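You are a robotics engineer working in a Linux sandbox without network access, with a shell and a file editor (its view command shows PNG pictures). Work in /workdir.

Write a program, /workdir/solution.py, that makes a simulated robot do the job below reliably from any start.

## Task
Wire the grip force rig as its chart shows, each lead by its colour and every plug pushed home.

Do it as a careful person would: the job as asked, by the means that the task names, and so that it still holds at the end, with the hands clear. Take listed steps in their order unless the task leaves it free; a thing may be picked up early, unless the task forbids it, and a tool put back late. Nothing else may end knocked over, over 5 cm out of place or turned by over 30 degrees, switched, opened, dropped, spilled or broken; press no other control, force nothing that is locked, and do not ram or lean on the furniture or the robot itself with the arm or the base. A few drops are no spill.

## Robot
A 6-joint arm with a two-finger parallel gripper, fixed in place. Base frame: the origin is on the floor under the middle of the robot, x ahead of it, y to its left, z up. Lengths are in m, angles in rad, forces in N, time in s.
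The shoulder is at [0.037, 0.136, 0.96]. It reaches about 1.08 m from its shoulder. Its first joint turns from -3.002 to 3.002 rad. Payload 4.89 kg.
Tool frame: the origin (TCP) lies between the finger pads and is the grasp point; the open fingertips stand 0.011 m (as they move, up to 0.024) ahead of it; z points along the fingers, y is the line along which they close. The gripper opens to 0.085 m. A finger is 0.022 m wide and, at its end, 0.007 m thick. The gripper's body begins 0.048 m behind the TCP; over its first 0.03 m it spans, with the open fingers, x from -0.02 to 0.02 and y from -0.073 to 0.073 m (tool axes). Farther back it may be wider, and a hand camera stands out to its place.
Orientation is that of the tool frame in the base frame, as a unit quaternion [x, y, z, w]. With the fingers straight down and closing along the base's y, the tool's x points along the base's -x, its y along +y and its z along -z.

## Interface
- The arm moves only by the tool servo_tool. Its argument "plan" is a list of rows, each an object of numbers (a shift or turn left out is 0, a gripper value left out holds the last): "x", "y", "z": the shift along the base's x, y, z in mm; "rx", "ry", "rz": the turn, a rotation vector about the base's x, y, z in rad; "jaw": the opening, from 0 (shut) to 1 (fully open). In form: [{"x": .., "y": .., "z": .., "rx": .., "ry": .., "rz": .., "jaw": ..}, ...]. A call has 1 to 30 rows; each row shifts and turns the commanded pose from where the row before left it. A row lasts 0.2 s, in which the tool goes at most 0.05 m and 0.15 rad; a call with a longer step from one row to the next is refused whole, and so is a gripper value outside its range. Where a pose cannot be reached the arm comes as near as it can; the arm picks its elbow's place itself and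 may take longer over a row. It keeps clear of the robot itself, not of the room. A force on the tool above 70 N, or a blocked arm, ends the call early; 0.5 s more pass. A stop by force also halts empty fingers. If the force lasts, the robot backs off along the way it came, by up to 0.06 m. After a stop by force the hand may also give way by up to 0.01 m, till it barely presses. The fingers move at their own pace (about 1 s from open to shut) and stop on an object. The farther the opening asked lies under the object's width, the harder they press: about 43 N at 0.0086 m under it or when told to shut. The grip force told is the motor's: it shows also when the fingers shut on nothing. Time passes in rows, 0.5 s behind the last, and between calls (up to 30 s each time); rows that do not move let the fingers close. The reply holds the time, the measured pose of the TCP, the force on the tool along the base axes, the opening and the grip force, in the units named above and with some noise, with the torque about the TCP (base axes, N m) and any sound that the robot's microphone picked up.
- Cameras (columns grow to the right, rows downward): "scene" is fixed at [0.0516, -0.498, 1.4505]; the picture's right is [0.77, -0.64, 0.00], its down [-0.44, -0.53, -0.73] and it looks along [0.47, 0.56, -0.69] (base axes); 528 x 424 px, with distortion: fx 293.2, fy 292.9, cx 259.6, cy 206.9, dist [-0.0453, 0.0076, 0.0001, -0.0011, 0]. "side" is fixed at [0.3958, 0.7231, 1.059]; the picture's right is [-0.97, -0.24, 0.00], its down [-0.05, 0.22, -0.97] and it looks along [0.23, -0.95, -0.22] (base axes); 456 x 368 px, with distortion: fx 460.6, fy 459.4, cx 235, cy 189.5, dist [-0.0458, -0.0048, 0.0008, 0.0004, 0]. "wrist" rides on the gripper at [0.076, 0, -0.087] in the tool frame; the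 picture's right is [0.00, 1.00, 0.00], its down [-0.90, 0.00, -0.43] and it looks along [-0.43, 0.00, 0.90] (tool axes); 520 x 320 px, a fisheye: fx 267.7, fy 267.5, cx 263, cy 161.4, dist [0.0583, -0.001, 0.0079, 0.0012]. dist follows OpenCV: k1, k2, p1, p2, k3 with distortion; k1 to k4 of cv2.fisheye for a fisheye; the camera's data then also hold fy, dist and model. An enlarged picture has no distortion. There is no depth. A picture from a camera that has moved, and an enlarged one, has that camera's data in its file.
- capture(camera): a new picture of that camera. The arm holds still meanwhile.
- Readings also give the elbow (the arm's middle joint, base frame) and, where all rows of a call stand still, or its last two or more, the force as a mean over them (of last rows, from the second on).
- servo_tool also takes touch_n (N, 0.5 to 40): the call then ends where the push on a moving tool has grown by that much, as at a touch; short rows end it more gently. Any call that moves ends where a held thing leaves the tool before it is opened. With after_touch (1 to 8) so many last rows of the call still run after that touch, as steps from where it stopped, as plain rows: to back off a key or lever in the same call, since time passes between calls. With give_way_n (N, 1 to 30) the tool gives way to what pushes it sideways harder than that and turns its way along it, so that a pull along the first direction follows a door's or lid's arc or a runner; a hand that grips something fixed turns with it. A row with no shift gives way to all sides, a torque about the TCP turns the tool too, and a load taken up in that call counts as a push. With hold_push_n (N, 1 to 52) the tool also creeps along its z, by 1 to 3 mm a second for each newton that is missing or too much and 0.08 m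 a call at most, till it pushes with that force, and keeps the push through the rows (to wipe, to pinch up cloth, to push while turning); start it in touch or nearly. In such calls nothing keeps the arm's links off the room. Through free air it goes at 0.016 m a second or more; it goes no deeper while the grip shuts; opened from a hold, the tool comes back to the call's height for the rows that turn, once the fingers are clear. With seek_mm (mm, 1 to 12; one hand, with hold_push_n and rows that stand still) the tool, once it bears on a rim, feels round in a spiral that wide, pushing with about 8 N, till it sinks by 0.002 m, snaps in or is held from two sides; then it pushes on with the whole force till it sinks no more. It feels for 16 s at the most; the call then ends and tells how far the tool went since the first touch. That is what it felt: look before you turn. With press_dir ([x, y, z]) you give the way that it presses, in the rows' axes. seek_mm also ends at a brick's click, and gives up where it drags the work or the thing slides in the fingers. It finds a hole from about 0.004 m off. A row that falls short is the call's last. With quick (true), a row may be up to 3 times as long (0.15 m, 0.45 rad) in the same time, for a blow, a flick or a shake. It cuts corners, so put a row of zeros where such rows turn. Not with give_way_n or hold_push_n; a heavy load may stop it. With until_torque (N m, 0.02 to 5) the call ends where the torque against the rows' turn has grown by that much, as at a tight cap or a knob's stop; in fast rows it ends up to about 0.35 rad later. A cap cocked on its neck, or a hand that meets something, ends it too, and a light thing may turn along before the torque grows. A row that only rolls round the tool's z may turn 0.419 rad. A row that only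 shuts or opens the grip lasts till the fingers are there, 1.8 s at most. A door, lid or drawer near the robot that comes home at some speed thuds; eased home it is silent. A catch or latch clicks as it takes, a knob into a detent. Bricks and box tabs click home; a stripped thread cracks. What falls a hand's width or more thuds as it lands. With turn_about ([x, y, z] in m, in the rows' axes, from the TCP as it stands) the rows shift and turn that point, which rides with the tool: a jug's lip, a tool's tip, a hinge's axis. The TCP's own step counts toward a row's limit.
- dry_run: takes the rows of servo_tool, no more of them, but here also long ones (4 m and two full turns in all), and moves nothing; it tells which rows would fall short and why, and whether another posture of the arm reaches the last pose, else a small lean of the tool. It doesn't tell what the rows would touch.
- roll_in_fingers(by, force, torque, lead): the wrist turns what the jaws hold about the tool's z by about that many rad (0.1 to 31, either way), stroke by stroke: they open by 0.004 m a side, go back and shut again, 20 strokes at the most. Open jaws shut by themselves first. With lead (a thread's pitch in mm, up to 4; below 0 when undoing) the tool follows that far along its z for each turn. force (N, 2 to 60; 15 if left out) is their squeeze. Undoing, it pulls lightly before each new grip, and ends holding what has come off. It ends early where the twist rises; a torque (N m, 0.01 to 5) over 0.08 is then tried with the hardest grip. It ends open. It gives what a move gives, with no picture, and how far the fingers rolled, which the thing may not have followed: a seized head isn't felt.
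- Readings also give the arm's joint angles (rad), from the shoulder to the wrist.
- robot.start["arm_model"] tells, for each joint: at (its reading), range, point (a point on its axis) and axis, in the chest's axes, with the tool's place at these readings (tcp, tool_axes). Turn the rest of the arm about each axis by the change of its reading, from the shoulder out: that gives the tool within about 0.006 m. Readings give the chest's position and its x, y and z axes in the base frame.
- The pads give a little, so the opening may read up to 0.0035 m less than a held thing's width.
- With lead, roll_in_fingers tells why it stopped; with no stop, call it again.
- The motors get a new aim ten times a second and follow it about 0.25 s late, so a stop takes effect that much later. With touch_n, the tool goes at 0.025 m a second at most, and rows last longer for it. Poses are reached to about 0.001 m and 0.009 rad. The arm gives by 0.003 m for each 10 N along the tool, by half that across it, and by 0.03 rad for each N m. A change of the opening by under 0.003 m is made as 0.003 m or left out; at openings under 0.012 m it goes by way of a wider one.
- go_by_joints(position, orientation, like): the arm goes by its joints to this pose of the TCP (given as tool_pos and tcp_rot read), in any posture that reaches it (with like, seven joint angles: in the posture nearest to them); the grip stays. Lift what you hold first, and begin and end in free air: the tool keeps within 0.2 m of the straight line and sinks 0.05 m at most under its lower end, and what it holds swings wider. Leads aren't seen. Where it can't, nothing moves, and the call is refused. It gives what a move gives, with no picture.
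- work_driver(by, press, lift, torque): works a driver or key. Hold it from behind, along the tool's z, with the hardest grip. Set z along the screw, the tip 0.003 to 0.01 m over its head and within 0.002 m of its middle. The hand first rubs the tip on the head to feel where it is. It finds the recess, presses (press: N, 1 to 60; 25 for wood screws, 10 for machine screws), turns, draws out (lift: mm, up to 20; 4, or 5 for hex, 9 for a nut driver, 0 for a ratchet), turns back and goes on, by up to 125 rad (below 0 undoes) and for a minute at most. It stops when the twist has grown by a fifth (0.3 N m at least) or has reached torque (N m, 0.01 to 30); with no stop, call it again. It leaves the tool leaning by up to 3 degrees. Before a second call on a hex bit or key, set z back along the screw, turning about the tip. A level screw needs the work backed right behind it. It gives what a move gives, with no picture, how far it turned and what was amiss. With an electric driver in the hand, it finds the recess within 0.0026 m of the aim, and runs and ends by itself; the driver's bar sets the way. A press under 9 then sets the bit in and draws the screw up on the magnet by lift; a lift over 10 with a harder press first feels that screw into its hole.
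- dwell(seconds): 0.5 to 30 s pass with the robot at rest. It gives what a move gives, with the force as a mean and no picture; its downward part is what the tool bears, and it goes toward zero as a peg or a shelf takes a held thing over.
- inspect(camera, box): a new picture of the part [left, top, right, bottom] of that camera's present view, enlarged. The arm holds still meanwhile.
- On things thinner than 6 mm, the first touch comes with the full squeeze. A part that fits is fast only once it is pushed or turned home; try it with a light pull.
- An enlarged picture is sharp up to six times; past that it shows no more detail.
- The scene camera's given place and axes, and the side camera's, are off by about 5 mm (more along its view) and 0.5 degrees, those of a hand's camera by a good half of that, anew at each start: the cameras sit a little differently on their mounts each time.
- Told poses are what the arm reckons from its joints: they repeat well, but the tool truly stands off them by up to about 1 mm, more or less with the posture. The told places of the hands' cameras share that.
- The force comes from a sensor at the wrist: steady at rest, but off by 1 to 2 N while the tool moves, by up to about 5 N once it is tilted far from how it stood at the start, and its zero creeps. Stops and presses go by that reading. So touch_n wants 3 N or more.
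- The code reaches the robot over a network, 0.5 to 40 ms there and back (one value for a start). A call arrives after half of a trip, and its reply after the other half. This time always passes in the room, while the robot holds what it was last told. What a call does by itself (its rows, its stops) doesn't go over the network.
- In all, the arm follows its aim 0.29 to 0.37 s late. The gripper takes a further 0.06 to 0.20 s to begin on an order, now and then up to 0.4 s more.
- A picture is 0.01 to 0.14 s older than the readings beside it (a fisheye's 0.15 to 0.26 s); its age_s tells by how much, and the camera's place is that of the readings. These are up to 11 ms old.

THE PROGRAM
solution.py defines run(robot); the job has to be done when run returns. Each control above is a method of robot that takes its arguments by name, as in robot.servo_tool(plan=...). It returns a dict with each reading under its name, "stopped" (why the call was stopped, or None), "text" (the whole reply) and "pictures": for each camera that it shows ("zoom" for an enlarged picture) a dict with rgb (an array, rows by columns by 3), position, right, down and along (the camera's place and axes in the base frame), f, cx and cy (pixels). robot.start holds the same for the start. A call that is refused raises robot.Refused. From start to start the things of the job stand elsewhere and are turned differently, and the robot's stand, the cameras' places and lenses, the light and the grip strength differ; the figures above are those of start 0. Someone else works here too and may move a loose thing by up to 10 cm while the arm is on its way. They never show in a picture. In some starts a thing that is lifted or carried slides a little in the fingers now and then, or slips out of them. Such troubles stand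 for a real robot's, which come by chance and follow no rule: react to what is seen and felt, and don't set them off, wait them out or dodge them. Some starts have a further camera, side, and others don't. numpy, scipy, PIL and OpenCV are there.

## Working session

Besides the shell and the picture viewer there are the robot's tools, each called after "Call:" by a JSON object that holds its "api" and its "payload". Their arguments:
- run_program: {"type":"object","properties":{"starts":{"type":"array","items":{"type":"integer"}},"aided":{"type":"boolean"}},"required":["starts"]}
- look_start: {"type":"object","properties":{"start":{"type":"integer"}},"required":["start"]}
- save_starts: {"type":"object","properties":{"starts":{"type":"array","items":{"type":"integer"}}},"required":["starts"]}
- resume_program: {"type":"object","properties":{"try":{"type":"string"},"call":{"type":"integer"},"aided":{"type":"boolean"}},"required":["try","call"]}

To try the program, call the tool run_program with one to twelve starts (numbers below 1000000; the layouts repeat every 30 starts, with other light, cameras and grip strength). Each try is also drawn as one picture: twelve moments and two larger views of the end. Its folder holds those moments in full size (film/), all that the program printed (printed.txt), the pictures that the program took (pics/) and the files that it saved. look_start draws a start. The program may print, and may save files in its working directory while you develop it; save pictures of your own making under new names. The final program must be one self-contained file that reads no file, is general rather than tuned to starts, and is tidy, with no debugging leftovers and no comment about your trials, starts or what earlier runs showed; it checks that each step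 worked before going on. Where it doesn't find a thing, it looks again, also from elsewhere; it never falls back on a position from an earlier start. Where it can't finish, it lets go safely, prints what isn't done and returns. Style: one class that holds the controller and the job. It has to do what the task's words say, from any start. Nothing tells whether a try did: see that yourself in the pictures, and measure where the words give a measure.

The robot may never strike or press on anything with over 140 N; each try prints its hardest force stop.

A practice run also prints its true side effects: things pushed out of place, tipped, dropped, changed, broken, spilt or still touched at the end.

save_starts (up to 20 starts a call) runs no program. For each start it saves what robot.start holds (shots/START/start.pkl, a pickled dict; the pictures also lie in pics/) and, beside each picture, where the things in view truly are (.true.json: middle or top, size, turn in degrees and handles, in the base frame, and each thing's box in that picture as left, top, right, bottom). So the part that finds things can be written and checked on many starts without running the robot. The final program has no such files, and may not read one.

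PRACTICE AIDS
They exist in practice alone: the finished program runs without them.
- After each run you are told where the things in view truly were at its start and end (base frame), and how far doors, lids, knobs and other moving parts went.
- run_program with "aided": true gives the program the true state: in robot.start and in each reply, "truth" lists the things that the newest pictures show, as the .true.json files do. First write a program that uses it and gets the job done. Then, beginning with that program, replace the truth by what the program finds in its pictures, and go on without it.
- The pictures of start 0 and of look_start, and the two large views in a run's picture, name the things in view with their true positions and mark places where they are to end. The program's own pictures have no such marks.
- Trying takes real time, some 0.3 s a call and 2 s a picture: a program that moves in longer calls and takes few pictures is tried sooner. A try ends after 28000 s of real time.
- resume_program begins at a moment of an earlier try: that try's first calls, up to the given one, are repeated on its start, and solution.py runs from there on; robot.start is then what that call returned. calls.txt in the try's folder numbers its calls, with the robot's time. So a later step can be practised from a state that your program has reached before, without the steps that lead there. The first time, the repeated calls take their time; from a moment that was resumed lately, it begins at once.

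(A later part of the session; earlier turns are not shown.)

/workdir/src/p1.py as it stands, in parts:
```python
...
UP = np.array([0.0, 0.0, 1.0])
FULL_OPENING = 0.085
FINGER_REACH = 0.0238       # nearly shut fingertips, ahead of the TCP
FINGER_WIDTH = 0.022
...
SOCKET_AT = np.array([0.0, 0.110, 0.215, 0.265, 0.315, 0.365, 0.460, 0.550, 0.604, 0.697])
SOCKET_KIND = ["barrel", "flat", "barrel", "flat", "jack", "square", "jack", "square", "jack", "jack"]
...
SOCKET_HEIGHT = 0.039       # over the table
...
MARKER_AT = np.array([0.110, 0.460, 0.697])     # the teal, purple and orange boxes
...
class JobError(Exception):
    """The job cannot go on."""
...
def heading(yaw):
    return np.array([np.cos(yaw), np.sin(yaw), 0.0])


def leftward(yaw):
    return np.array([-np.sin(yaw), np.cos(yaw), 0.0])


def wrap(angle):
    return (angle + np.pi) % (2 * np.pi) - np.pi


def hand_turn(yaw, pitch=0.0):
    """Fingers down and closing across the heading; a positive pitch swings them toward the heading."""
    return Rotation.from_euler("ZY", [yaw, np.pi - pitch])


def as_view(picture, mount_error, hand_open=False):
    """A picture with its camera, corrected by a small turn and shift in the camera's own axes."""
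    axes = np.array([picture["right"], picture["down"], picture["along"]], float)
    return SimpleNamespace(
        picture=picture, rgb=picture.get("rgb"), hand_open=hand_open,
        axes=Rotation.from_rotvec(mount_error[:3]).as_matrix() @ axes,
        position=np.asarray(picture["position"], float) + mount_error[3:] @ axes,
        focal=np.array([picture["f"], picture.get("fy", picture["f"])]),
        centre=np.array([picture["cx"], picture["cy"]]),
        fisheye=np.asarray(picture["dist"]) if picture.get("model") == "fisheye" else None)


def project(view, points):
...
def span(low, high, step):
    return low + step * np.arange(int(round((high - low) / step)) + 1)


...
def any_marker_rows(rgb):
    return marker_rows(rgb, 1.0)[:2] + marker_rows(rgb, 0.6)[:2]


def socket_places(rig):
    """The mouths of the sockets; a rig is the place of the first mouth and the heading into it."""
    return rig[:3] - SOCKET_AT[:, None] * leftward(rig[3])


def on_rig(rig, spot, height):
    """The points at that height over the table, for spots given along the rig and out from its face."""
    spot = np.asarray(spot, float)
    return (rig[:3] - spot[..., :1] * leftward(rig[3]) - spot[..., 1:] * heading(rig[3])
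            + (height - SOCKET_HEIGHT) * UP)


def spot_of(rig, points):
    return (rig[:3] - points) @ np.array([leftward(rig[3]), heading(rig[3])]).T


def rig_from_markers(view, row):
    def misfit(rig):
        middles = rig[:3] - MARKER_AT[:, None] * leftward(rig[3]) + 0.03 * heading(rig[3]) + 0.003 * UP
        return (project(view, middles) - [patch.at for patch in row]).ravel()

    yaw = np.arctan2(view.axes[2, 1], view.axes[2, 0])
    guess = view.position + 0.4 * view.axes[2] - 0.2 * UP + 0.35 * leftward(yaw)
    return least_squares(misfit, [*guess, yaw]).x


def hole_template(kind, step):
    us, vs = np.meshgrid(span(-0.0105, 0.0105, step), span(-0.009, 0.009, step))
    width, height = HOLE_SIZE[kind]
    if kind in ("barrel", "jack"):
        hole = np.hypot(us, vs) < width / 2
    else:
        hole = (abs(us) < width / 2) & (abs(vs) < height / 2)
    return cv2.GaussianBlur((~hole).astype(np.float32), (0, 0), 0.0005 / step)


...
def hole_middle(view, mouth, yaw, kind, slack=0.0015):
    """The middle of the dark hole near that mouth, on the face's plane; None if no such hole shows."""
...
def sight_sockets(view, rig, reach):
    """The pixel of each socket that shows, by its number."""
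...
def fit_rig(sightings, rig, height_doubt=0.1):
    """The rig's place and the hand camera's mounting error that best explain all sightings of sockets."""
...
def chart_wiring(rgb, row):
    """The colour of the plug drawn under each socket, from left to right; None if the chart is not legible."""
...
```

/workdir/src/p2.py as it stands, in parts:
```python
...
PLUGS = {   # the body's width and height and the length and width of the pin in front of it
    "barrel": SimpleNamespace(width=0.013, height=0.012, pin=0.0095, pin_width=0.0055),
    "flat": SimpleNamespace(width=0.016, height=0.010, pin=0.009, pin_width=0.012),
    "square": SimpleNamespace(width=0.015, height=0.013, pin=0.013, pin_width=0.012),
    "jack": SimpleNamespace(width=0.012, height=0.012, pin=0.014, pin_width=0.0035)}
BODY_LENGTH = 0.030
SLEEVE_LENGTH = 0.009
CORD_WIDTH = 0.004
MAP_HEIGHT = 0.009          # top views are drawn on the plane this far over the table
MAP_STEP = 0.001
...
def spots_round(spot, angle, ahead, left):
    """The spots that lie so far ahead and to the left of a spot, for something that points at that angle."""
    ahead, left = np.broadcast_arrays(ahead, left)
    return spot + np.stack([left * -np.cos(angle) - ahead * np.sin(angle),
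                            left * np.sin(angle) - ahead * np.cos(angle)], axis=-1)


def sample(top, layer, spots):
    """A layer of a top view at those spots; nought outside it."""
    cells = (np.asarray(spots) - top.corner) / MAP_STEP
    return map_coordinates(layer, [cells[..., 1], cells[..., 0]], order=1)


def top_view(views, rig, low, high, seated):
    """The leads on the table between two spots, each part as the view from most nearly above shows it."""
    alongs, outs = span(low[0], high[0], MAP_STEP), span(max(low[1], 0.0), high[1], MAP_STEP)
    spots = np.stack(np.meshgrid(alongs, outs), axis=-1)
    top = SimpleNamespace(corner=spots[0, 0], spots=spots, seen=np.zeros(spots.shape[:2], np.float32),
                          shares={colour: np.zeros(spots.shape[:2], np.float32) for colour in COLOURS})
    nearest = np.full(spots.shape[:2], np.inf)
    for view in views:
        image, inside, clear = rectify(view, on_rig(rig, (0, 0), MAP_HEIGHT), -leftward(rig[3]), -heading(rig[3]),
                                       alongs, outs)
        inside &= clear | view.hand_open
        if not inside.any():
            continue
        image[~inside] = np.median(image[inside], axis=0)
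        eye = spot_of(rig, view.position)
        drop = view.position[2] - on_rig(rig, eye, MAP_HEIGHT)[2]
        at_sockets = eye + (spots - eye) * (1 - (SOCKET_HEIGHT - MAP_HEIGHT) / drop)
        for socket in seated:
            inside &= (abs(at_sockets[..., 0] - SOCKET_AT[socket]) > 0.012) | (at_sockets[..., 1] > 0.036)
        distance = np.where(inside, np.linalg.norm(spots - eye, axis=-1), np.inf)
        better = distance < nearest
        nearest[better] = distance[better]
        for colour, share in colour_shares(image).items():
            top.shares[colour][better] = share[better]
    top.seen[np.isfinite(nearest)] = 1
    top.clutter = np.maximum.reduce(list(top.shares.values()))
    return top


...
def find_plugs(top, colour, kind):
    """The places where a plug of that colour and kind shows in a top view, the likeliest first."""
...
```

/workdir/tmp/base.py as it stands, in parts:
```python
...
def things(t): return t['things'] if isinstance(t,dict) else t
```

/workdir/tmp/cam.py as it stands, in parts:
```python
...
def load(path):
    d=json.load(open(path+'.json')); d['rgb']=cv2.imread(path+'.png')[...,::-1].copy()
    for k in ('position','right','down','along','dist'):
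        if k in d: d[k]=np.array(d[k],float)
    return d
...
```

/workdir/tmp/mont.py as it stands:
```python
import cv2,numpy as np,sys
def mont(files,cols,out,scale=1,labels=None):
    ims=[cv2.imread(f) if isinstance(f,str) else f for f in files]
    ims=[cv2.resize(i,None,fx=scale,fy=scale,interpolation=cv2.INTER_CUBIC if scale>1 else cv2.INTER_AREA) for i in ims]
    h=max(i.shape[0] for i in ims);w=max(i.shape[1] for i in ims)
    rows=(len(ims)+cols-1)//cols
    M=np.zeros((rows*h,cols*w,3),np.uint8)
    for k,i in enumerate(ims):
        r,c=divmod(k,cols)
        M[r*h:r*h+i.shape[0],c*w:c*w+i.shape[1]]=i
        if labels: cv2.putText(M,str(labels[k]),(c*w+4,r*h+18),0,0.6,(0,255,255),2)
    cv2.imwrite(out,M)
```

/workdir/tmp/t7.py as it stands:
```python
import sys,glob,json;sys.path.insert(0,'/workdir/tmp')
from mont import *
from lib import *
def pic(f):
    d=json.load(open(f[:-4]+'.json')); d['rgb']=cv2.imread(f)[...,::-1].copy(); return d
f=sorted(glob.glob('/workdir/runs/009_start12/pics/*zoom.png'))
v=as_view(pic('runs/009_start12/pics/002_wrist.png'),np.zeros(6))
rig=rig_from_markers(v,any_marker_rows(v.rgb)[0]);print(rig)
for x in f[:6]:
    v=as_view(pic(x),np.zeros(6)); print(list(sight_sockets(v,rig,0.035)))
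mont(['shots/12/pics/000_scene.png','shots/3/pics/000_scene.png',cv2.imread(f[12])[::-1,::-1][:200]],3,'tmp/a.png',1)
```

View /workdir/tmp/a.png

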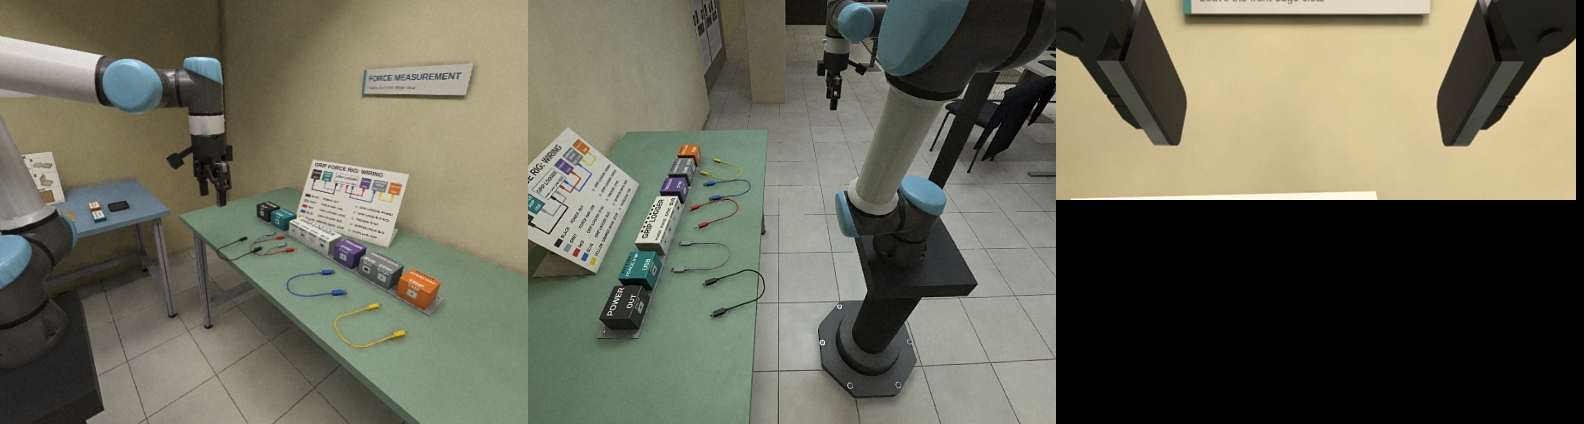

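```bash
cd /workdir && cat >> tmp/t7.py <<'E'
S=[];err=np.zeros(6)
for x in f[:6]:
    v=as_view(pic(x),err); px=sight_sockets(v,rig,0.012 if S else 0.035)
    if len(px)>=2:
        S.append((v.picture,px)); rig,err,m=fit_rig(S,rig)
    print({k:p.round(1).tolist() for k,p in px.items()},rig.round(4),err.round(4),round(m*1000,2))
E
python tmp/t7.py | tail -6; cat runs/009_start12/printed.txt | head -5
```

```text
{2: [403.4, 283.8], 3: [351.2, 282.3], 4: [298.6, 280.7], 5: [245.3, 279.2], 6: [142.4, 276.1], 7: [42.9, 273.2]} [ 0.9213  0.2644  0.7796 -0.0046] [-0.0001  0.0004  0.0008 -0.     -0.     -0.    ] 0.03
{6: [476.4, 286.7], 7: [340.6, 281.4], 8: [256.9, 278.0], 9: [109.1, 272.2]} [ 9.183e-01  2.666e-01  7.788e-01 -1.000e-04] [-0.004  -0.0052  0.0025 -0.      0.0003 -0.0008] 0.05
{6: [426.1, 238.8], 7: [281.7, 285.7], 8: [206.3, 310.1]} [9.155e-01 2.657e-01 7.791e-01 3.000e-04] [-0.0023 -0.005   0.0028 -0.0007 -0.0015 -0.0031] 0.05
{5: [231.9, 294.7], 6: [84.2, 233.4]} [9.151e-01 2.655e-01 7.796e-01 7.000e-04] [-0.0024 -0.0053  0.0031 -0.001  -0.0012 -0.0035] 0.05
{1: [464.3, 250.1], 2: [298.2, 301.0], 3: [229.7, 322.2]} [ 9.157e-01  2.652e-01  7.799e-01 -5.000e-04] [-0.0009 -0.005   0.0024 -0.0013 -0.0015 -0.0038] 0.07
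{0: [405.9, 308.7], 1: [247.7, 303.8], 2: [91.8, 298.7]} [ 9.155e-01  2.652e-01  7.793e-01 -1.000e-04] [-0.0019 -0.0051  0.0028 -0.0013 -0.0016 -0.0034] 0.08
kykydedeww [ 9.160e-01  2.650e-01  7.806e-01 -5.000e-04] 0.15
```

```bash
cd /workdir && head -22 runs/009_start12/calls.txt | tr '\n' ';'; for k in 004 007 009 021 024; do python -c "
import json,numpy as np;d=json.load(open('runs/009_start12/pics/${k}_zoom.json'));print({k:(np.round(v,4).tolist() if not isinstance(v,str) else v) for k,v in d.items() if k in ('position','right','age_s','f')})"; done; python - <<'E'
import sys,glob,json;sys.path.insert(0,'/workdir/tmp')
from lib import *
import pickle
S=pickle.load(open('/workdir/shots/12/start.pkl','rb'))
print({k:v for k,v in S['pictures']['wrist'].items() if k!='rgb'})
print(json.load(open('/workdir/runs/009_start12/pics/002_wrist.json')))
E
```

```text
1 2.4 s servo_tool;2 2.4 s capture;3 4.8 s servo_tool;4 4.8 s inspect;5 7.8 s servo_tool;6 7.8 s inspect;7 9.9 s servo_tool;8 9.9 s inspect;9 12.8 s servo_tool;10 12.8 s inspect;11 15.6 s servo_tool;12 15.6 s inspect;13 17.7 s servo_tool;14 17.7 s inspect;15 21.3 s servo_tool;16 21.3 s capture;17 24.7 s servo_tool;18 24.7 s inspect;19 27.8 s servo_tool;20 27.8 s inspect;21 29.8 s servo_tool;22 29.8 s inspect;{'position': [0.5834, -0.103, 1.0071], 'right': [-0.0475, 0.9988, 0.0007], 'f': 433.7, 'age_s': 0.215}
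{'position': [0.7171, -0.348, 0.9648], 'right': [-0.0547, 0.9985, 0.0006], 'f': 429.1, 'age_s': 0.208}
{'position': [0.754, -0.2297, 0.9906], 'right': [0.394, 0.9191, -0.0012], 'f': 430.4, 'age_s': 0.197}
{'position': [0.6188, -0.0864, 0.9843], 'right': [0.0008, 1.0, 0.0038], 'f': 431.1, 'age_s': 0.223}
{'position': [0.7449, -0.3351, 0.9437], 'right': [0.0074, 1.0, 0.0005], 'f': 431.1, 'age_s': 0.196}
{'position': array([ 0.4181, -0.086 ,  1.1518]), 'right': array([ 1.e-04,  1.e+00, -1.e-04]), 'down': array([ 9.023e-01, -1.000e-04,  4.310e-01]), 'along': array([ 4.310e-01, -2.000e-04, -9.023e-01]), 'f': 267.7, 'cx': 263.0, 'cy': 161.4, 'fy': 267.5, 'dist': array([ 0.0583, -0.001 ,  0.0079,  0.0012]), 'model': 'fisheye', 'age_s': 0.2}
{'position': [0.4413, -0.0896, 1.1196], 'right': [0.117, 0.9931, 0.0038], 'down': [0.4992, -0.0621, 0.8643], 'along': [0.8585, -0.0992, -0.503], 'f': 267.7, 'cx': 263.0, 'cy': 161.4, 'fy': 267.5, 'dist': [0.0583, -0.001, 0.0079, 0.0012], 'model': 'fisheye', 'age_s': 0.207}
```

```bash
cd /workdir && python - <<'E'
p1=open('src/p1.py').read()
a=p1.index("def rig_from_markers"); b=p1.index("def hole_template")
p1=p1[:a]+'''def rig_from_markers(sightings):
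    """The rig's rough place from views of its three coloured boxes."""
    def misfit(rig):
        middles = rig[:3] - MARKER_AT[:, None] * leftward(rig[3]) + 0.03 * heading(rig[3]) + 0.003 * UP
        return np.ravel([project(view, middles) - [patch.at for patch in row] for view, row in sightings])

    view = sightings[0][0]
    yaw = np.arctan2(view.axes[2, 1], view.axes[2, 0])
    guess = view.position + 0.4 * view.axes[2] - 0.2 * UP + 0.35 * leftward(yaw)
    fit = least_squares(misfit, [*guess, yaw])
    return fit.x if abs(fit.fun).max() < 12 else None


'''+p1[b:]
open('src/p1.py','w').write(p1)
p2=open('src/p2.py').read()
p2=p2.replace('''    top.clutter = np.maximum.reduce(list(top.shares.values()))
''','''    top.things = {colour: cv2.morphologyEx(share, cv2.MORPH_OPEN, np.ones((3, 3), np.uint8))
                  for colour, share in top.shares.items()}
    top.clutter = np.maximum.reduce(list(top.things.values()))
    top.bulky = np.maximum.reduce([cv2.morphologyEx(share, cv2.MORPH_OPEN, np.ones((7, 7), np.uint8))
                                   for share in top.shares.values()])
''')
open('src/p2.py','w').write(p2)
E
cat > src/p3.py <<'E'


# ---------------------------------------------------------------- where to take hold and where to lay down

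GRIP_BEHIND_FRONT = (0.0205, 0.019, 0.0225, 0.0245)     # grips that keep the hand off the boxes as a plug goes home
GRIP_PLAY = 0.008           # how much wider than a thing the fingers come down
CARRY_HEIGHT = 0.085        # of the TCP over the table


def area_in(top, layer, spot, angle, ahead, left):
    """Square millimetres of a layer within two spans ahead of and to the left of a spot."""
    spots = spots_round(spot, angle, span(*ahead, MAP_STEP)[:, None], span(*left, MAP_STEP))
    return sample(top, layer, spots).sum()


def under_fingers(top, layer, spot, angle, width):
    inner, outer = width / 2 + 0.002, (width + GRIP_PLAY) / 2 + 0.008
    length = (-FINGER_WIDTH / 2 - 0.001, FINGER_WIDTH / 2 + 0.001)
    return max(area_in(top, layer, spot, angle, length, side) for side in ((inner, outer), (-outer, -inner)))


def foreign_things(top, colour):
    return np.maximum.reduce([layer for other, layer in top.things.items() if other != colour])


def hand_fits(spot, angle, width, seated):
    """Whether the hand can come down on that spot clear of the boxes and of the plugs in their sockets."""
    half = (width + GRIP_PLAY) / 2 + 0.043
    hand = spots_round(spot, angle, span(-0.023, 0.023, 0.002)[:, None], span(-half, half, 0.002)).reshape(-1, 2)
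    if hand[:, 1].min() < 0:
        return False
    for socket in seated:
        if np.any((abs(hand[:, 0] - SOCKET_AT[socket]) < 0.01) & (hand[:, 1] < BODY_LENGTH + SLEEVE_LENGTH + 0.006)):
            return False
        if abs(spot[0] - SOCKET_AT[socket]) < 0.028 and spot[1] < 0.095:     # its cord is still in the air here
            return False
    return True


def body_grip(top, plug, seated):
    """A grip on the plug's body that will do for pushing it home, or None. Cords beside it raise the fingertips."""
    width, foreign, grips = PLUGS[plug.kind].width, foreign_things(top, plug.colour), []
    for behind in GRIP_BEHIND_FRONT:
        spot = spots_round(plug.spot, plug.angle, BODY_LENGTH / 2 - behind, 0)
        covered = area_in(top, foreign, plug.spot, plug.angle, (-0.024, 0.012), (-width / 2, width / 2)) > 30
        if (hand_fits(spot, plug.angle, width, seated) and not covered
                and under_fingers(top, top.bulky, spot, plug.angle, width) < 12):
            crowded = under_fingers(top, top.clutter, spot, plug.angle, width) > 10
            grips.append(SimpleNamespace(spot=spot, angle=plug.angle, width=width, crowded=crowded,
                                         to_plug=behind - BODY_LENGTH / 2))
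    return min(grips, key=lambda grip: grip.crowded, default=None)


def cord_course(top, plug):
    """Spots along the cord from the plug on, each with the angle back toward the plug."""
    spot, angle, course = spots_round(plug.spot, plug.angle, -BODY_LENGTH / 2 - SLEEVE_LENGTH, 0), plug.angle, []
    bends = np.linspace(-0.4, 0.4, 17)
    for _ in range(30):
        fits = [sample(top, top.shares[plug.colour], spots_round(spot, angle + bend, -span(0.003, 0.016, 0.001), 0))
                .mean() - 0.15 * abs(bend) for bend in bends]
        if max(fits) < 0.15:
            break
        angle = angle + bends[np.argmax(fits)]
        spot = spots_round(spot, angle, -0.005, 0)
        course.append((spot, angle))
    return course


def cord_grip(top, plug, seated):
    """A free place on the cord, near the plug, by which it can be drawn out; None if there is none."""
    foreign, grips = foreign_things(top, plug.colour), []
    for number, (spot, angle) in enumerate(cord_course(top, plug)):
        on_cord = area_in(top, top.shares[plug.colour], spot, angle, (-0.008, 0.008), (-0.002, 0.002)) > 40
        if number > 0 and on_cord and hand_fits(spot, angle, CORD_WIDTH, seated):
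            in_the_way = (under_fingers(top, top.clutter, spot, angle, CORD_WIDTH + 0.002)
                          + area_in(top, foreign, spot, angle, (-0.012, 0.012), (-0.005, 0.005)))
            if in_the_way < 12:
                grips.append(SimpleNamespace(spot=spot, angle=angle, width=CORD_WIDTH, crowded=False,
                                             to_plug=np.linalg.norm(plug.spot - spot)))
    return grips[0] if grips else None


def free_spot(top, plug, anchor):
    """An open spot near a plug to lay it on, within its cord's reach of the anchor."""
    mess = np.maximum(foreign_things(top, plug.colour), 0.4 * top.things[plug.colour])
    mess = cv2.blur(np.maximum(mess, 1 - top.seen), (56, 80))
    way = top.spots - plug.spot
    cost = mess + 0.25 * np.linalg.norm(way, axis=-1) + 0.25 * np.maximum(0.02 - way[..., 1], 0)
    cost += (top.spots[..., 1] < 0.095) | (top.spots[..., 1] > 0.21)
    if anchor is not None:
        cost += np.linalg.norm(top.spots - anchor, axis=-1) > 0.25
    return top.spots[np.unravel_index(cost.argmin(), cost.shape)]


def unbroken(top, plugs):
    """Whether a lead shows in one piece between its plugs, so that no other lies across it."""
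    mask = cv2.dilate((top.shares[plugs[0].colour] > 0.5).astype(np.uint8), np.ones((2, 2), np.uint8))
    pieces = cv2.connectedComponents(mask)[1]
    cells = [np.round((plug.spot - top.corner) / MAP_STEP).astype(int) for plug in plugs]
    return len({pieces[row, column] for column, row in np.clip(cells, 0, np.array(mask.shape[::-1]) - 1)}) == 1
E
cat > src/c1.py <<'E'


class RigWirer:
    """Moves the arm, keeps what has been found out about the rig, and does the job."""

    def __init__(self, robot):
        self.robot = robot
        self.mount_error = np.zeros(6)
        self.rig = None
        self.sightings = []
        self.wiring = None
        self.seated = set()
        self.take_reading(robot.start)
        self.roll_limit = robot.start["arm_model"]["range"][-1][1] - 0.06
        self.lens = {key: value for key, value in robot.start["pictures"]["wrist"].items() if key != "rgb"}
        self.picture_size = np.array(robot.start["pictures"]["wrist"]["rgb"].shape[1::-1])
        self.camera_offset = self.turn.inv().apply(self.lens["position"] - self.position)
        self.camera_axes = self.turn.inv().apply([self.lens[axis] for axis in ("right", "down", "along")])

    # ------------------------------------------------------------ the arm

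    def take_reading(self, reply):
        self.reading = reply
        self.position = np.array(reply["tool_pos"], float)
        self.turn = Rotation.from_quat(reply["tcp_rot"])
        self.force = np.array(reply.get("mean force", reply["wrist_force"]), float)
        self.opening = reply["grip_width"]
        _, across, fingers = self.turn.as_matrix().T
        self.arm_yaw = reply["joint angles"][0]
        unwound = self.arm_yaw - reply["joint angles"][-1]
        self.yaw = unwound + wrap(np.arctan2(-across[0], across[1]) - unwound)
        self.pitch = np.arctan2(fingers @ heading(self.yaw), -fingers[2])

    def servo(self, rows, **options):
        self.take_reading(self.robot.servo_tool(plan=rows, **options))
        return self.reading["stopped"]

    def travel(self, *poses, step=0.035, opening=None, **options):
        """Goes through the poses (place, yaw, pitch) in straight lines; returns why it stopped early, or None."""
        rows, pose, turn = [], np.array([*self.position, self.yaw, self.pitch]), self.turn
        for place, yaw, pitch in poses:
            change = np.array([*place, yaw, pitch]) - pose
            count = int(max(np.linalg.norm(change[:3]) / step, np.linalg.norm(change[3:]) / 0.12)) + 1
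            for _ in range(count):
                pose, last_turn = pose + change / count, turn
                turn = hand_turn(*pose[3:])
                rows.append(servo_row(change[:3] / count, (turn * last_turn.inv()).as_rotvec(), opening))
        rows += [servo_row()] * 2
        for first in range(0, len(rows), 30):
            stopped = self.servo(rows[first:first + 30], **options)
            if stopped:
                return stopped
        return None

    def settle(self, place, yaw):
        """Trims the measured pose to the one asked, as closely as the arm will."""
        for _ in range(3):
            askew = (hand_turn(yaw) * self.turn.inv()).magnitude()
            if np.linalg.norm(place - self.position) < 0.0004 and askew < 0.007:
                break
            self.travel((place, yaw, 0))

    def set_opening(self, opening):
        self.servo([servo_row(opening=opening)] + [servo_row()] * 3)

    def rise(self, height=0.11):
        """Goes straight up till the TCP is that far over the table."""
        level = on_rig(self.rig, (0, 0), height)[2]
        if self.position[2] < level - 0.005:
            self.travel(([*self.position[:2], level], self.yaw, self.pitch), step=0.025)

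    def hand_yaw(self, angle):
        """The yaw for an angle on the table, within the wrist's range."""
        return self.arm_yaw + np.clip(wrap(self.rig[3] + angle - self.arm_yaw), -self.roll_limit, self.roll_limit)

    # ------------------------------------------------------------ the hand's camera

    def camera_pose(self, place, yaw, pitch):
        """The tool's pose that puts the camera at that place."""
        return place - hand_turn(yaw, pitch).apply(self.camera_offset), yaw, pitch

    def look_at(self, point, radius, hand_open=False):
        """An enlarged view of what lies within the radius of a point."""
        axes = dict(zip(("right", "down", "along"), self.turn.apply(self.camera_axes)))
        view = as_view({**self.lens, **axes, "position": self.position + self.turn.apply(self.camera_offset)},
                       self.mount_error)
        middle = np.clip(project(view, point), 8, self.picture_size - 8)
        half = view.focal[0] * np.arctan(radius / np.linalg.norm(point - view.position))
        half = np.minimum(half, np.minimum(middle, self.picture_size - middle))
        box = [int(round(edge)) for edge in (*(middle - half), *(middle + half))]
        return as_view(self.robot.inspect(camera="wrist", box=box)["pictures"]["zoom"], self.mount_error, hand_open)

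    # ------------------------------------------------------------ the rig and its chart

    def find_rig(self):
        """Looks over the table from one stand after another till the rig is found and measured."""
        glimpses = []
        for bearing, reach, height, pitch in ((0.2, 0.42, 1.16, 0.6), (-0.35, 0.48, 1.12, 0.6), (-0.1, 0.4, 1.2, 0.6),
                                              (-0.6, 0.4, 1.2, 0.6), (-0.2, 0.3, 1.25, 0.7), (0.7, 0.35, 1.2, 0.7)):
            self.travel(self.camera_pose(reach * heading(bearing) + height * UP, 0.4 * bearing - 0.1, pitch),
                        opening=FULL_OPENING)
            view = as_view(self.robot.capture(camera="wrist")["pictures"]["wrist"], self.mount_error)
            glimpses += [(view, row) for row in any_marker_rows(view.rgb)[:1]]
            if len(glimpses) >= 2 and glimpses[-1][0] is view:
                rough = rig_from_markers(glimpses[-2:])
                if rough is not None and self.measure_rig(rough):
                    return
        raise JobError("the rig was not found")

    def measure_rig(self, rough):
        """Sights the sockets from several sides, which also shows how the camera sits on the hand."""
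        self.rig, self.sightings = rough, []
        for along, swing, pitch, distance in ((0.35, 0.0, 0.6, 0.36), (0.6, 0.0, 0.45, 0.24), (0.55, -0.45, 0.3, 0.24),
                                              (0.36, 0.45, 0.3, 0.24), (0.22, -0.45, 0.3, 0.24), (0.1, 0.0, 0.45, 0.24)):
            target, yaw = on_rig(self.rig, (along, 0), SOCKET_HEIGHT), self.rig[3] + swing
            slope = pitch + 0.36
            eye = target + distance * (np.cos(slope) * UP - np.sin(slope) * heading(yaw))
            self.travel(self.camera_pose(eye, yaw, pitch))
            view = self.look_at(target, 0.55 * distance)
            pixels = sight_sockets(view, self.rig, 0.012 if self.sightings else 0.035)
            if len(pixels) >= 2:
                self.sightings.append((view.picture, pixels))
                self.rig, self.mount_error, misfit = fit_rig(self.sightings, self.rig)
        if len(self.sightings) >= 4 and misfit < 0.001:
            return True
        self.rig, self.mount_error = None, np.zeros(6)
        return False

    def read_chart(self):
        """Reads which colour goes to which socket off the chart behind the rig."""
        for along, out, height in ((0.36, 0.2, 0.32), (0.2, 0.25, 0.3), (0.52, 0.25, 0.3), (0.36, 0.32, 0.36)):
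            self.travel(self.camera_pose(on_rig(self.rig, (along, out), height), self.rig[3], 1.0),
                        opening=FULL_OPENING)
            wide = self.look_at(on_rig(self.rig, (along, -0.35), 0.19), 0.36)
            for row in any_marker_rows(wide.rgb):
                ray = np.array([*(0.6 * row[0].at + 0.4 * row[2].at - wide.centre) / wide.focal, 1.0]) @ wide.axes
                spread = np.linalg.norm(row[2].at - row[0].at) / wide.focal[0]
                near = self.look_at(wide.position + ray, 0.85 * spread)
                for enlarged in any_marker_rows(near.rgb):
                    self.wiring = chart_wiring(near.rgb, enlarged)
                    if self.wiring:
                        return
        raise JobError("the chart could not be read")

    def feel_table(self):
        """Touches a bare spot of the table, which fixes the heights that the pictures leave in doubt."""
        for _ in range(3):
            top = self.survey()
            room = cv2.distanceTransform(((top.clutter < 0.3) & (top.seen > 0)).astype(np.uint8), cv2.DIST_L2, 3)
            room[(top.spots[..., 1] < 0.06) | (top.spots[..., 1] > 0.2)] = 0
            merit = np.minimum(room * MAP_STEP, 0.04) - 0.02 * abs(top.spots[..., 0] - SOCKET_AT.mean())
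            spot = top.spots[np.unravel_index(merit.argmax(), merit.shape)]
            self.travel((on_rig(self.rig, spot, 0.11), self.rig[3], 0),
                        (on_rig(self.rig, spot, FINGER_REACH + 0.025), self.rig[3], 0), opening=0.022)
            free = self.force[2]
            touched = self.travel((on_rig(self.rig, spot, FINGER_REACH - 0.012), self.rig[3], 0), step=0.004, touch_n=4)
            table = self.position[2] - FINGER_REACH
            self.rise()
            if touched and abs(table + SOCKET_HEIGHT - self.rig[2]) < 0.009:
                self.rig[2] = table + SOCKET_HEIGHT
                self.rig, self.mount_error, _ = fit_rig(self.sightings, self.rig, 0.0002)
                return
        raise JobError("the table was not felt where the rig stands")

    # ------------------------------------------------------------ finding the leads

    def survey(self, shift=(0.0, 0.0)):
        """A top view of the whole table in front of the rig."""
        self.rise()
        stands = np.array([(0.05, 0.18), (0.35, 0.18), (0.65, 0.18)]) + shift
        views = []
        for stand in stands[::1 if spot_of(self.rig, self.position)[0] < 0.35 else -1]:
            self.travel(self.camera_pose(on_rig(self.rig, stand, 0.42), self.rig[3], -0.08), opening=FULL_OPENING)
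            views.append(self.look_at(on_rig(self.rig, stand, 0), 0.22))
        return top_view(views, self.rig, (-0.15 + shift[0], 0), (0.85 + shift[0], 0.32), self.seated)

    def look_closely(self, plug):
        """The plug and what lies round it, seen from over it; no plug if it is no longer there."""
        middle = on_rig(self.rig, plug.spot, MAP_HEIGHT)
        over = on_rig(self.rig, plug.spot, 0.125)
        self.travel((over, self.rig[3] + np.clip(plug.angle, -1.5, 1.5), 0), opening=FULL_OPENING)
        if abs(plug.angle) > 1.5:
            self.travel((over, self.hand_yaw(plug.angle), 0))
        view = self.look_at(middle - 0.02 * heading(self.yaw), 0.085, hand_open=True)
        top = top_view([view], self.rig, plug.spot - 0.11, plug.spot + 0.11, self.seated)
        near = [seen for seen in find_plugs(top, plug.colour, plug.kind)
                if np.linalg.norm(seen.spot - plug.spot) < 0.025]
        return (near[0] if near else None), top

    # ------------------------------------------------------------ handling a plug

    def take_hold(self, grip):
        """Comes down round a plug or cord and shuts the fingers; False if they met something or hold amiss."""
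        yaw, opening = self.hand_yaw(grip.angle), grip.width + GRIP_PLAY
        height = FINGER_REACH + (0.005 if grip.crowded else 0.0015)
        self.travel((on_rig(self.rig, grip.spot, 0.11), yaw, 0), opening=opening)
        self.travel((on_rig(self.rig, grip.spot, FINGER_REACH + 0.03), yaw, 0), step=0.02)
        self.settle(on_rig(self.rig, grip.spot, FINGER_REACH + 0.03), yaw)
        low = on_rig(self.rig, grip.spot, height)
        if self.travel((low, yaw, 0), step=0.005, touch_n=4):
            if self.position[2] > on_rig(self.rig, grip.spot, FINGER_REACH + 0.0055)[2]:
                return False
            self.travel((self.position + 0.0007 * UP, yaw, 0))
        self.set_opening(0)
        return -0.0035 < self.opening - grip.width < 0.0015

    def let_go(self):
        self.set_opening(self.opening + GRIP_PLAY + 0.002)
        self.rise()

    def lay_down(self, grip, spot):
        """Takes what is held to a spot and leaves the plug there, pointing at the rig."""
        hand = spots_round(spot, 0, -grip.to_plug, 0)
        grip_height = FINGER_REACH + 0.003
        low = on_rig(self.rig, hand, grip_height)
        level = max(self.position[2], low[2] + 0.016)
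        if not self.travel(([*self.position[:2], level], self.yaw, 0), ([*low[:2], level], self.yaw, 0),
                           ([*low[:2], level], self.rig[3], 0), step=0.015):
            self.travel((low, self.rig[3], 0), step=0.005, touch_n=4)
        self.let_go()
E
python - <<'E'
p1=open('/workdir/src/p1.py').read()
p1=p1.replace('''def as_view(''','''def servo_row(shift=(0, 0, 0), twist=(0, 0, 0), opening=None):
    row = dict(zip(("x", "y", "z", "rx", "ry", "rz"), map(float, [*np.multiply(shift, 1000), *twist])))
    return row if opening is None else {**row, "jaw": float(min(opening / FULL_OPENING, 1))}


def as_view(''',1)
open('/workdir/src/p1.py','w').write(p1)
E
cat > src/c2.py <<'E'

    def plug_in(self, plug, grip, socket):
        shape, yaw = PLUGS[plug.kind], self.rig[3]
        ahead = heading(yaw)
        front = grip.to_plug + BODY_LENGTH / 2
        below = self.position[2] - on_rig(self.rig, (0, 0), shape.height / 2)[2]
        level = on_rig(self.rig, (0, 0), CARRY_HEIGHT)[2]
        mouth = socket_places(self.rig)[socket]
        home = mouth - front * ahead + below * UP
        off = home - (shape.pin + 0.016) * ahead
        self.log('held', plug.colour, socket, round(self.opening,4), grip.crowded, below=below, front=front)
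        self.snap('A', plug)
        far = off - 0.03 * ahead
        st = self.travel(([*self.position[:2], level], self.yaw, 0), ([*far[:2], level], yaw, 0), step=0.02)
        self.snap('B', plug)
        st = st or self.travel((off, yaw, 0), step=0.015)
        if st:
            self.log('carry stop', st, self.reading['text'][-200:]); return False
        self.settle(off, yaw)
        self.snap('C', plug)
        view = self.look_at(mouth, 0.025)
        hole = hole_middle(view, mouth, yaw, plug.kind, 0.0025)
        self.log('hole', None if hole is None else ((hole - mouth) * 1000).round(1))
        if hole is not None:
            home += leftward(yaw) * ((hole - mouth) @ leftward(yaw))
        self.settle(home - (shape.pin + 0.004) * ahead, yaw)
        self.servo([servo_row()] * 3)
        f0 = self.force.copy()
        self.servo([servo_row(0.002 * ahead)] * 8, touch_n=5)
        gap = lambda: round((home - self.position) @ ahead * 1000, 1)
        L = [(gap(), round(-(self.force - f0) @ ahead))]
        heard = False
        for _ in range(14):
            self.servo([servo_row(0.002 * ahead)] + [servo_row()] * 2)
            push = -(self.force - f0) @ ahead
            L.append((gap(), round(push)))
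            if heard or push > 48: break
            if 'snap' in self.reading['text']: heard = True; L.append('snap')
        self.log('push', ' '.join(str(l) if isinstance(l, str) else f'{l[0]}/{l[1]}' for l in L), (self.force - f0).round(), round(self.pitch, 3))
        for _ in range(4):
            push = -(self.force - f0) @ ahead
            if push < 3: break
            self.servo([servo_row(-push / 3500 * ahead)] + [servo_row()] * 2)
        self.snap('D', plug)
        self.let_go()
        return heard

    def sockets_of(self, colour):
        return [socket for socket, wired in enumerate(self.wiring) if wired == colour]

    def next_move(self, top):
        """The loose plug to take next and its socket: a lead begun is finished first, then the one lying freest."""
        moves = []
        for colour in set(self.wiring):
            sockets = [socket for socket in self.sockets_of(colour) if socket not in self.seated]
            if not sockets:
                continue
            plugs = find_plugs(top, colour, SOCKET_KIND[sockets[0]])[:len(sockets)]
            if len(plugs) < len(sockets):
                continue
            plugs.sort(key=lambda plug: plug.spot[0])
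            grips = [body_grip(top, plug, self.seated) for plug in plugs]
            trouble = sum(2 if grip is None else 0.5 * grip.crowded for grip in grips) + 2 * (not unbroken(top, plugs))
            for plug, grip, socket in zip(plugs, grips, sockets):
                mouth = np.array([SOCKET_AT[socket], 0.03])
                in_front = any(np.linalg.norm(other.spot - mouth) < 0.075 for other in plugs if other is not plug)
                moves.append((len(sockets), trouble + 0.05 * sockets[0], grip is not None,
                              np.linalg.norm(plug.spot - mouth) + in_front, plug, socket))
        return min(moves, key=lambda move: move[:4])[4:] if moves else (None, None)

    def wire(self):
        for _ in range(24):
            if len(self.seated) == len(SOCKET_AT):
                return
            table = self.survey()
            plug, socket = self.next_move(table)
            if plug is None:
                raise JobError('no plug')
            self.top(table)
            plug, top = self.look_closely(plug)
            if plug is None:
                self.log('gone'); continue
            grip = body_grip(top, plug, self.seated)
            self.log('plug', plug.colour, socket, plug.spot.round(3), round(np.degrees(plug.angle)), round(plug.score, 2), grip and grip.crowded)
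            if grip is None:
                grip = cord_grip(top, plug, self.seated) or cord_grip(table, plug, self.seated)
                if grip is None:
                    raise JobError('no grip')
                ok = self.take_hold(grip)
                self.log('cord', ok, self.opening, round(grip.to_plug, 3))
                anchors = [(SOCKET_AT[s], 0.04) for s in self.sockets_of(plug.colour) if s in self.seated]
                if ok:
                    self.lay_down(grip, free_spot(table, plug, anchors[0] if anchors else None))
                else:
                    self.let_go()
            elif not self.take_hold(grip):
                self.log('missed', self.opening, self.position)
                self.let_go()
            elif self.plug_in(plug, grip, socket):
                self.seated.add(socket)
            else:
                self.let_go()
                raise JobError('not in')
E
cat > src/d1.py <<'E'


import pickle, traceback
class Dev(RigWirer):
    D = []
    n = 0
    def log(self, *a, **k):
        with open('log.txt', 'a') as f: print(round(self.reading['time_s']), *a, file=f)
        self.D.append(dict(log=a, **k))
    def top(self, top):
        C=dict(black=(0,0,0),grey=(255,0,255),red=(0,0,255),blue=(255,0,0),yellow=(0,200,255))
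        o=np.full(top.seen.shape+(3,),255.)*(0.8+0.2*top.seen[...,None])
        for c in C: o+=top.shares[c][...,None]*(np.array(C[c])-255.)
        self.n+=1; cv2.imwrite(f'top{self.n:02d}.png',np.clip(o,0,255).astype(np.uint8))
    def snap(self, tag, plug):
        p=self.position+self.turn.apply([-0.008,0,0.016])
        v=self.look_at(p,0.03)
        self.D.append(dict(tag=tag,colour=plug.colour,kind=plug.kind,pic=v.picture,pos=self.position,quat=self.turn.as_quat(),err=self.mount_error,rig=self.rig,truth=self.robot.truth,width=self.opening))
class Spy:
    def __init__(s, r): s.r=r; s.start=r.start; s.Refused=r.Refused; s.truth=None
    def __getattr__(s, n):
        def f(**k):
            x=getattr(s.r,n)(**k); s.truth=x.get('truth'); return x
        return f
def run(robot):
    w=Dev(Spy(robot))
    try:
        w.find_rig(); w.read_chart(); w.feel_table()
        w.log(''.join(c[-1] for c in w.wiring),w.rig.round(4),list(w.reading))
        w.wire()
    except Exception: w.log(traceback.format_exc()[-500:])
    print(sorted(w.seated))
    pickle.dump(w.D,open('data.pkl','wb'))
E
cat > build.sh <<'E'
cat src/p1.py src/p2.py src/p3.py src/c1.py src/c2.py src/d1.py > solution.py; cat src/p1.py src/p2.py src/p3.py > tmp/lib.py; python -m pyflakes solution.py 2>/dev/null; python -c "import solution"
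E
sh build.sh
```

```text
(no output)
```

Call:
{"api": "run_program", "payload": {"starts": [1,0], "aided": true}}

```text
start 1: the program ran to its end; ended at 844 s after 562 calls; force stops 0; side effects: none; picture: runs/010_start1/film.png
truly, at the start (base frame, m): black lead middle [0.695, 0.205, 0.743]; black plug middle [0.798, 0.224, 0.746], turned -108.0 degrees; black plug middle [0.767, 0.129, 0.746], turned -108.0 degrees; grey lead middle [0.709, 0.04, 0.743]; grey plug middle [0.809, 0.069, 0.745], turned -103.0 degrees; grey plug middle [0.787, -0.029, 0.745], turned -103.0 degrees; red lead middle [0.644, -0.106, 0.743]; red plug middle [0.747, -0.082, 0.746], turned -105.0 degrees; red plug middle [0.722, -0.179, 0.746], turned -105.0 degrees; blue lead middle [0.682, -0.342, 0.743]; blue plug middle [0.741, -0.254, 0.746], turned -62.0 degrees; blue plug middle [0.788, -0.342, 0.746], turned -62.0 degrees; yellow lead middle [0.619, -0.38, 0.744]; yellow plug middle [0.699, -0.311, 0.746], turned -77.0 degrees; yellow plug middle [0.721, -0.409, 0.746], turned -78.0 degrees
truly, at the end (base frame, m): black lead middle [0.775, 0.108, 0.769]; black plug middle [0.85, 0.215, 0.778], turned -89.0 degrees; black plug middle [0.85, 0.0, 0.778], turned -91.0 degrees; grey lead middle [0.738, 0.069, 0.752]; grey plug middle [0.85, 0.105, 0.778], turned -90.0 degrees; grey plug middle [0.79, -0.029, 0.745], turned -123.0 degrees; red lead middle [0.764, -0.172, 0.764]; red plug middle [0.852, -0.1, 0.778], turned -90.0 degrees; red plug middle [0.852, -0.245, 0.778], turned -90.0 degrees; blue lead middle [0.682, -0.342, 0.743]; blue plug middle [0.741, -0.254, 0.746], turned -62.0 degrees; blue plug middle [0.788, -0.342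, 0.746], turned -62.0 degrees; yellow lead middle [0.76, -0.435, 0.764]; yellow plug middle [0.852, -0.389, 0.778], turned -90.0 degrees; yellow plug middle [0.852, -0.482, 0.778], turned -90.0 degrees; wiring chart middle [1.168, -0.061, 0.873], turned -95.0 degrees
[0, 1, 2, 4, 6, 8, 9]

start 0: the program ran to its end; ended at 924 s after 586 calls; force stops 0; side effects: none; picture: runs/010_start0/film.png
truly, at the start (base frame, m): black lead middle [0.592, 0.166, 0.743]; black plug middle [0.677, 0.227, 0.746], turned -83.0 degrees; black plug middle [0.689, 0.127, 0.746], turned -83.0 degrees; grey lead middle [0.518, -0.044, 0.743]; grey plug middle [0.614, -0.004, 0.745], turned -96.0 degrees; grey plug middle [0.603, -0.103, 0.745], turned -96.0 degrees; red lead middle [0.607, -0.057, 0.749]; red plug middle [0.683, 0.009, 0.746], turned -76.0 degrees; red plug middle [0.708, -0.088, 0.746], turned -76.0 degrees; blue lead middle [0.57, -0.202, 0.743]; blue plug middle [0.663, -0.15, 0.746], turned -89.0 degrees; blue plug middle [0.665, -0.25, 0.746], turned -89.0 degrees; yellow lead middle [0.512, -0.352, 0.743]; yellow plug middle [0.599, -0.292, 0.746], turned -84.0 degrees; yellow plug middle [0.61, -0.392, 0.746], turned -84.0 degrees
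truly, at the end (base frame, m): black lead middle [0.675, 0.108, 0.767]; black plug middle [0.75, 0.215, 0.778], turned -89.0 degrees; black plug middle [0.75, 0.0, 0.778], turned -91.0 degrees; grey lead middle [0.635, -0.036, 0.753]; grey plug middle [0.687, 0.038, 0.745], turned -71.0 degrees; grey plug middle [0.75, -0.05, 0.778], turned -89.0 degrees; red lead middle [0.665, -0.168, 0.772]; red plug middle [0.752, -0.1, 0.778], turned -90.0 degrees; red plug middle [0.752, -0.245, 0.778], turned -90.0 degrees; blue lead middle [0.669, -0.242, 0.766]; blue plug middle [0.752, -0.15, 0.778], turned -89.0 degrees; blue plug middle [0.752, -0.335, 0.778], turned -90.0 degrees; yellow lead middle [0.512, -0.352, 0.743]; yellow plug middle [0.599, -0.292, 0.746], turned -84.0 degrees; yellow plug middle [0.61, -0.392, 0.746], turned -84.0 degrees; wiring chart middle [0.992, -0.212, 0.873], turned -95.0 degrees
[0, 2, 3, 4, 5, 6, 7]
```

```bash
cd /workdir; ls runs/010_start1; head -48 runs/010_start1/log.txt | cut -c1-260; tail -4 runs/010_start1/log.txt; echo; grep -v -e hole -e held runs/010_start0/log.txt | head -30 | cut -c1-220
```

```text
calls.txt
data.pkl
film
film.png
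log.txt
pics
printed.txt
solution.py
top01.png
top02.png
top03.png
top04.png
top05.png
top06.png
top07.png
top08.png
top09.png
top10.png
top11.png
top12.png
top13.png
top14.png
top15.png
top16.png
top17.png
top18.png
top19.png
top20.png
top21.png
top22.png
top23.png
top24.png
42 kykydedeww [ 8.657e-01  2.151e-01  7.792e-01 -6.000e-04] ['stopped', 'text', 'time_s', 'tool_pos', 'tcp_rot', 'wrist_force', 'mean force', 'moment', 'grip_width', 'grasp_force', 'joint angles', 'elbow', "joints allow a turn about the tool's z of", 'chest po
56 plug black 0 [-0.009  0.066] -18 0.9 False
67 held black 0 0.013 False
71 hole [0.  0.5 0. ]
85 push 6.8/-2 6.9/3 5.6/6 4.6/10 3.8/14 3.3/17 0.6/20 -1.3/17 snap -1.4/23 [-23.  -5.   2.] -0.018
104 plug black 2 [0.087 0.096] -15 0.91 False
115 held black 2 0.0133 False
123 hole [0.  0.2 0. ]
139 push 5.5/-3 5.5/2 5.2/9 4.4/13 3.5/16 1.5/17 -0.5/17 snap -0.7/23 [-23.  -3.   2.] -0.02
158 plug red 4 [0.296 0.119] -15 0.93 False
170 held red 4 0.0119 False
177 hole [0.  0.2 0.1]
191 push 4.4/-1 4.3/2 3.3/8 2.8/11 0.3/10 snap -1.1/12 [-12.  -0.   3.] -0.01
208 plug red 6 [0.413 0.135] -45 0.92 False
220 held red 6 0.0119 False
225 hole [0.  0.2 0. ]
242 push 7.4/-4 7.3/3 6.1/5 4.9/8 3.9/11 3.2/15 1.4/15 -1.3/16 snap -1.3/20 [-20.  -1.   0.] -0.014
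262 plug yellow 9 [0.624 0.144] 12 0.94 False
274 held yellow 9 0.0119 False
281 hole [0.  0.2 0.1]
294 push 3.2/2 3.2/4 2.9/7 1.9/9 -0.1/10 -1.3/10 snap -1.3/10 [-10.  -2.   1.] -0.004
313 plug yellow 8 [0.534 0.157] 63 0.94 False
325 held yellow 8 0.0119 False
334 hole [0.  0.1 0.1]
348 push 4.3/0 4.2/4 2.8/7 2.1/11 -0.6/9 snap -1.9/11 [-11.  -0.   0.] -0.018
364 plug grey 1 [0.146 0.056] -12 0.92 False
372 held grey 1 0.0169 False
377 hole [0.  0.3 0.2]
390 push 8.1/0 7.7/3 6.3/5 4.9/9 4.0/12 1.4/11 -0.5/12 snap -0.6/16 [-16.  -3.   3.] -0.01
409 plug grey 3 [0.243 0.076] -24 0.94 None
416 cord False 0.0058 0.034
433 plug grey 3 [0.244 0.075] -27 0.94 None
444 cord False 0.0058 0.034
461 plug grey 3 [0.244 0.074] -27 0.93 None
472 cord False 0.0061 0.034
488 plug grey 3 [0.243 0.075] -27 0.94 None
500 cord False 0.0058 0.034
516 plug grey 3 [0.243 0.075] -30 0.94 None
524 cord False 0.0058 0.034
541 plug grey 3 [0.243 0.074] -30 0.94 None
552 cord False 0.0058 0.034
568 plug grey 3 [0.243 0.074] -30 0.93 None
576 cord False 0.0061 0.034
592 plug grey 3 [0.243 0.074] -30 0.94 None
603 cord False 0.0058 0.034
620 plug grey 3 [0.244 0.075] -30 0.94 None
630 cord False 0.0058 0.034
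647 plug grey 3 [0.244 0.074] -30 0.94 None
805 plug grey 3 [0.244 0.075] -33 0.93 None
816 cord False 0.0058 0.034
833 plug grey 3 [0.245 0.074] -33 0.94 None
840 cord False 0.0061 0.034

41 kykydedeww [7.629e-01 2.156e-01 7.787e-01 7.000e-04] ['stopped', 'text', 'time_s', 'tool_pos', 'tcp_rot', 'wrist_force', 'mean force', 'moment', 'grip_width', 'grasp_force', 'joint angles', 'elbow', "joints allow a tu
54 plug black 0 [-0.012  0.087] 6 0.92 False
88 push 5.0/-2 4.9/3 4.2/5 2.9/8 0.8/9 -1.1/9 snap -2.0/13 [-13.  -4.   1.] -0.01
106 plug black 2 [0.088 0.073] -3 0.91 False
136 push 6.5/0 6.5/4 5.1/7 3.7/11 3.2/15 2.4/19 1.4/23 -2.2/18 snap -2.3/24 [-24.  -5.   3.] -0.022
154 plug blue 5 [0.364 0.103] 0 0.92 False
185 push 6.6/-4 6.5/2 5.4/5 4.9/8 4.2/12 3.0/14 -0.1/16 snap -1.0/16 [-16.  -1.   1.] -0.008
204 plug blue 7 [0.465 0.098] -21 0.94 False
234 push 7.3/-4 7.2/1 7.1/5 5.0/8 4.3/11 1.9/12 1.5/14 -0.8/14 snap -0.9/19 [-19.  -2.   1.] -0.016
251 plug red 4 [0.206 0.082] 15 0.93 None
259 cord True 0.0051 0.034
280 plug red 6 [0.3   0.059] 33 0.92 False
316 push 10.2/0 9.1/2 7.5/5 5.2/4 4.1/7 3.2/9 2.3/13 -0.8/11 snap -2.0/12 [-12.  -3.  -1.] -0.006
334 plug red 4 [0.265 0.101] 57 0.93 False
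372 push 9.6/0 7.6/2 6.2/2 3.8/2 2.5/4 1.4/7 0.3/9 -2.1/9 snap -3.7/11 [-11.  -3.  -1.] -0.004
390 plug grey 3 [0.318 0.16 ] -6 0.93 False
421 push 3.2/-3 3.2/2 3.0/8 1.6/9 -0.6/9 snap -1.4/11 [-11.  -1.   0.] -0.006
440 plug grey 1 [0.157 0.084] 24 0.87 None
448 cord True 0.0055 0.034
470 plug grey 1 [0.174 0.085] 24 0.78 None
481 cord True 0.0051 0.034
503 plug grey 1 [0.177 0.079] 21 0.77 None
511 cord True 0.0051 0.034
536 plug grey 1 [0.179 0.069] 15 0.89 None
552 cord True 0.0031 0.054
573 plug grey 1 [0.179 0.078] 18 0.76 None
580 cord True 0.0051 0.034
602 plug grey 1 [0.176 0.073] 18 0.78 None
610 cord False 0.0059 0.034
626 plug grey 1 [0.176 0.075] 15 0.8 None
```

```bash
cd /workdir && ls -l --time-style=full-iso runs/010_start?/calls.txt runs/010_start?/top01.png runs/010_start?/top24.png | cut -c25-; python - <<'E'
import sys,glob;sys.path.insert(0,'/workdir/tmp')
from mont import *
f=[f'runs/010_start0/top{k:02d}.png' for k in (2,5,6,7,8,9,10,12)]+[f'runs/010_start1/top{k:02d}.png' for k in (2,4,6,8)]
mont([cv2.imread(x)[:,90:-130] for x in f],3,'tmp/a.png',0.7,labels=[x[-12:-4] for x in f])
E
```

```text
 12861 1970-01-01 00:00:00.000000000 +0000 runs/010_start0/calls.txt
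 36968 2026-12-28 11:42:01.829807627 +0000 runs/010_start0/top01.png
 32044 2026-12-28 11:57:53.965807627 +0000 runs/010_start0/top24.png
 12310 1970-01-01 00:00:00.000000000 +0000 runs/010_start1/calls.txt
 38837 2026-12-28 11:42:02.612905630 +0000 runs/010_start1/top01.png
 34149 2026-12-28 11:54:02.726412320 +0000 runs/010_start1/top24.png
```

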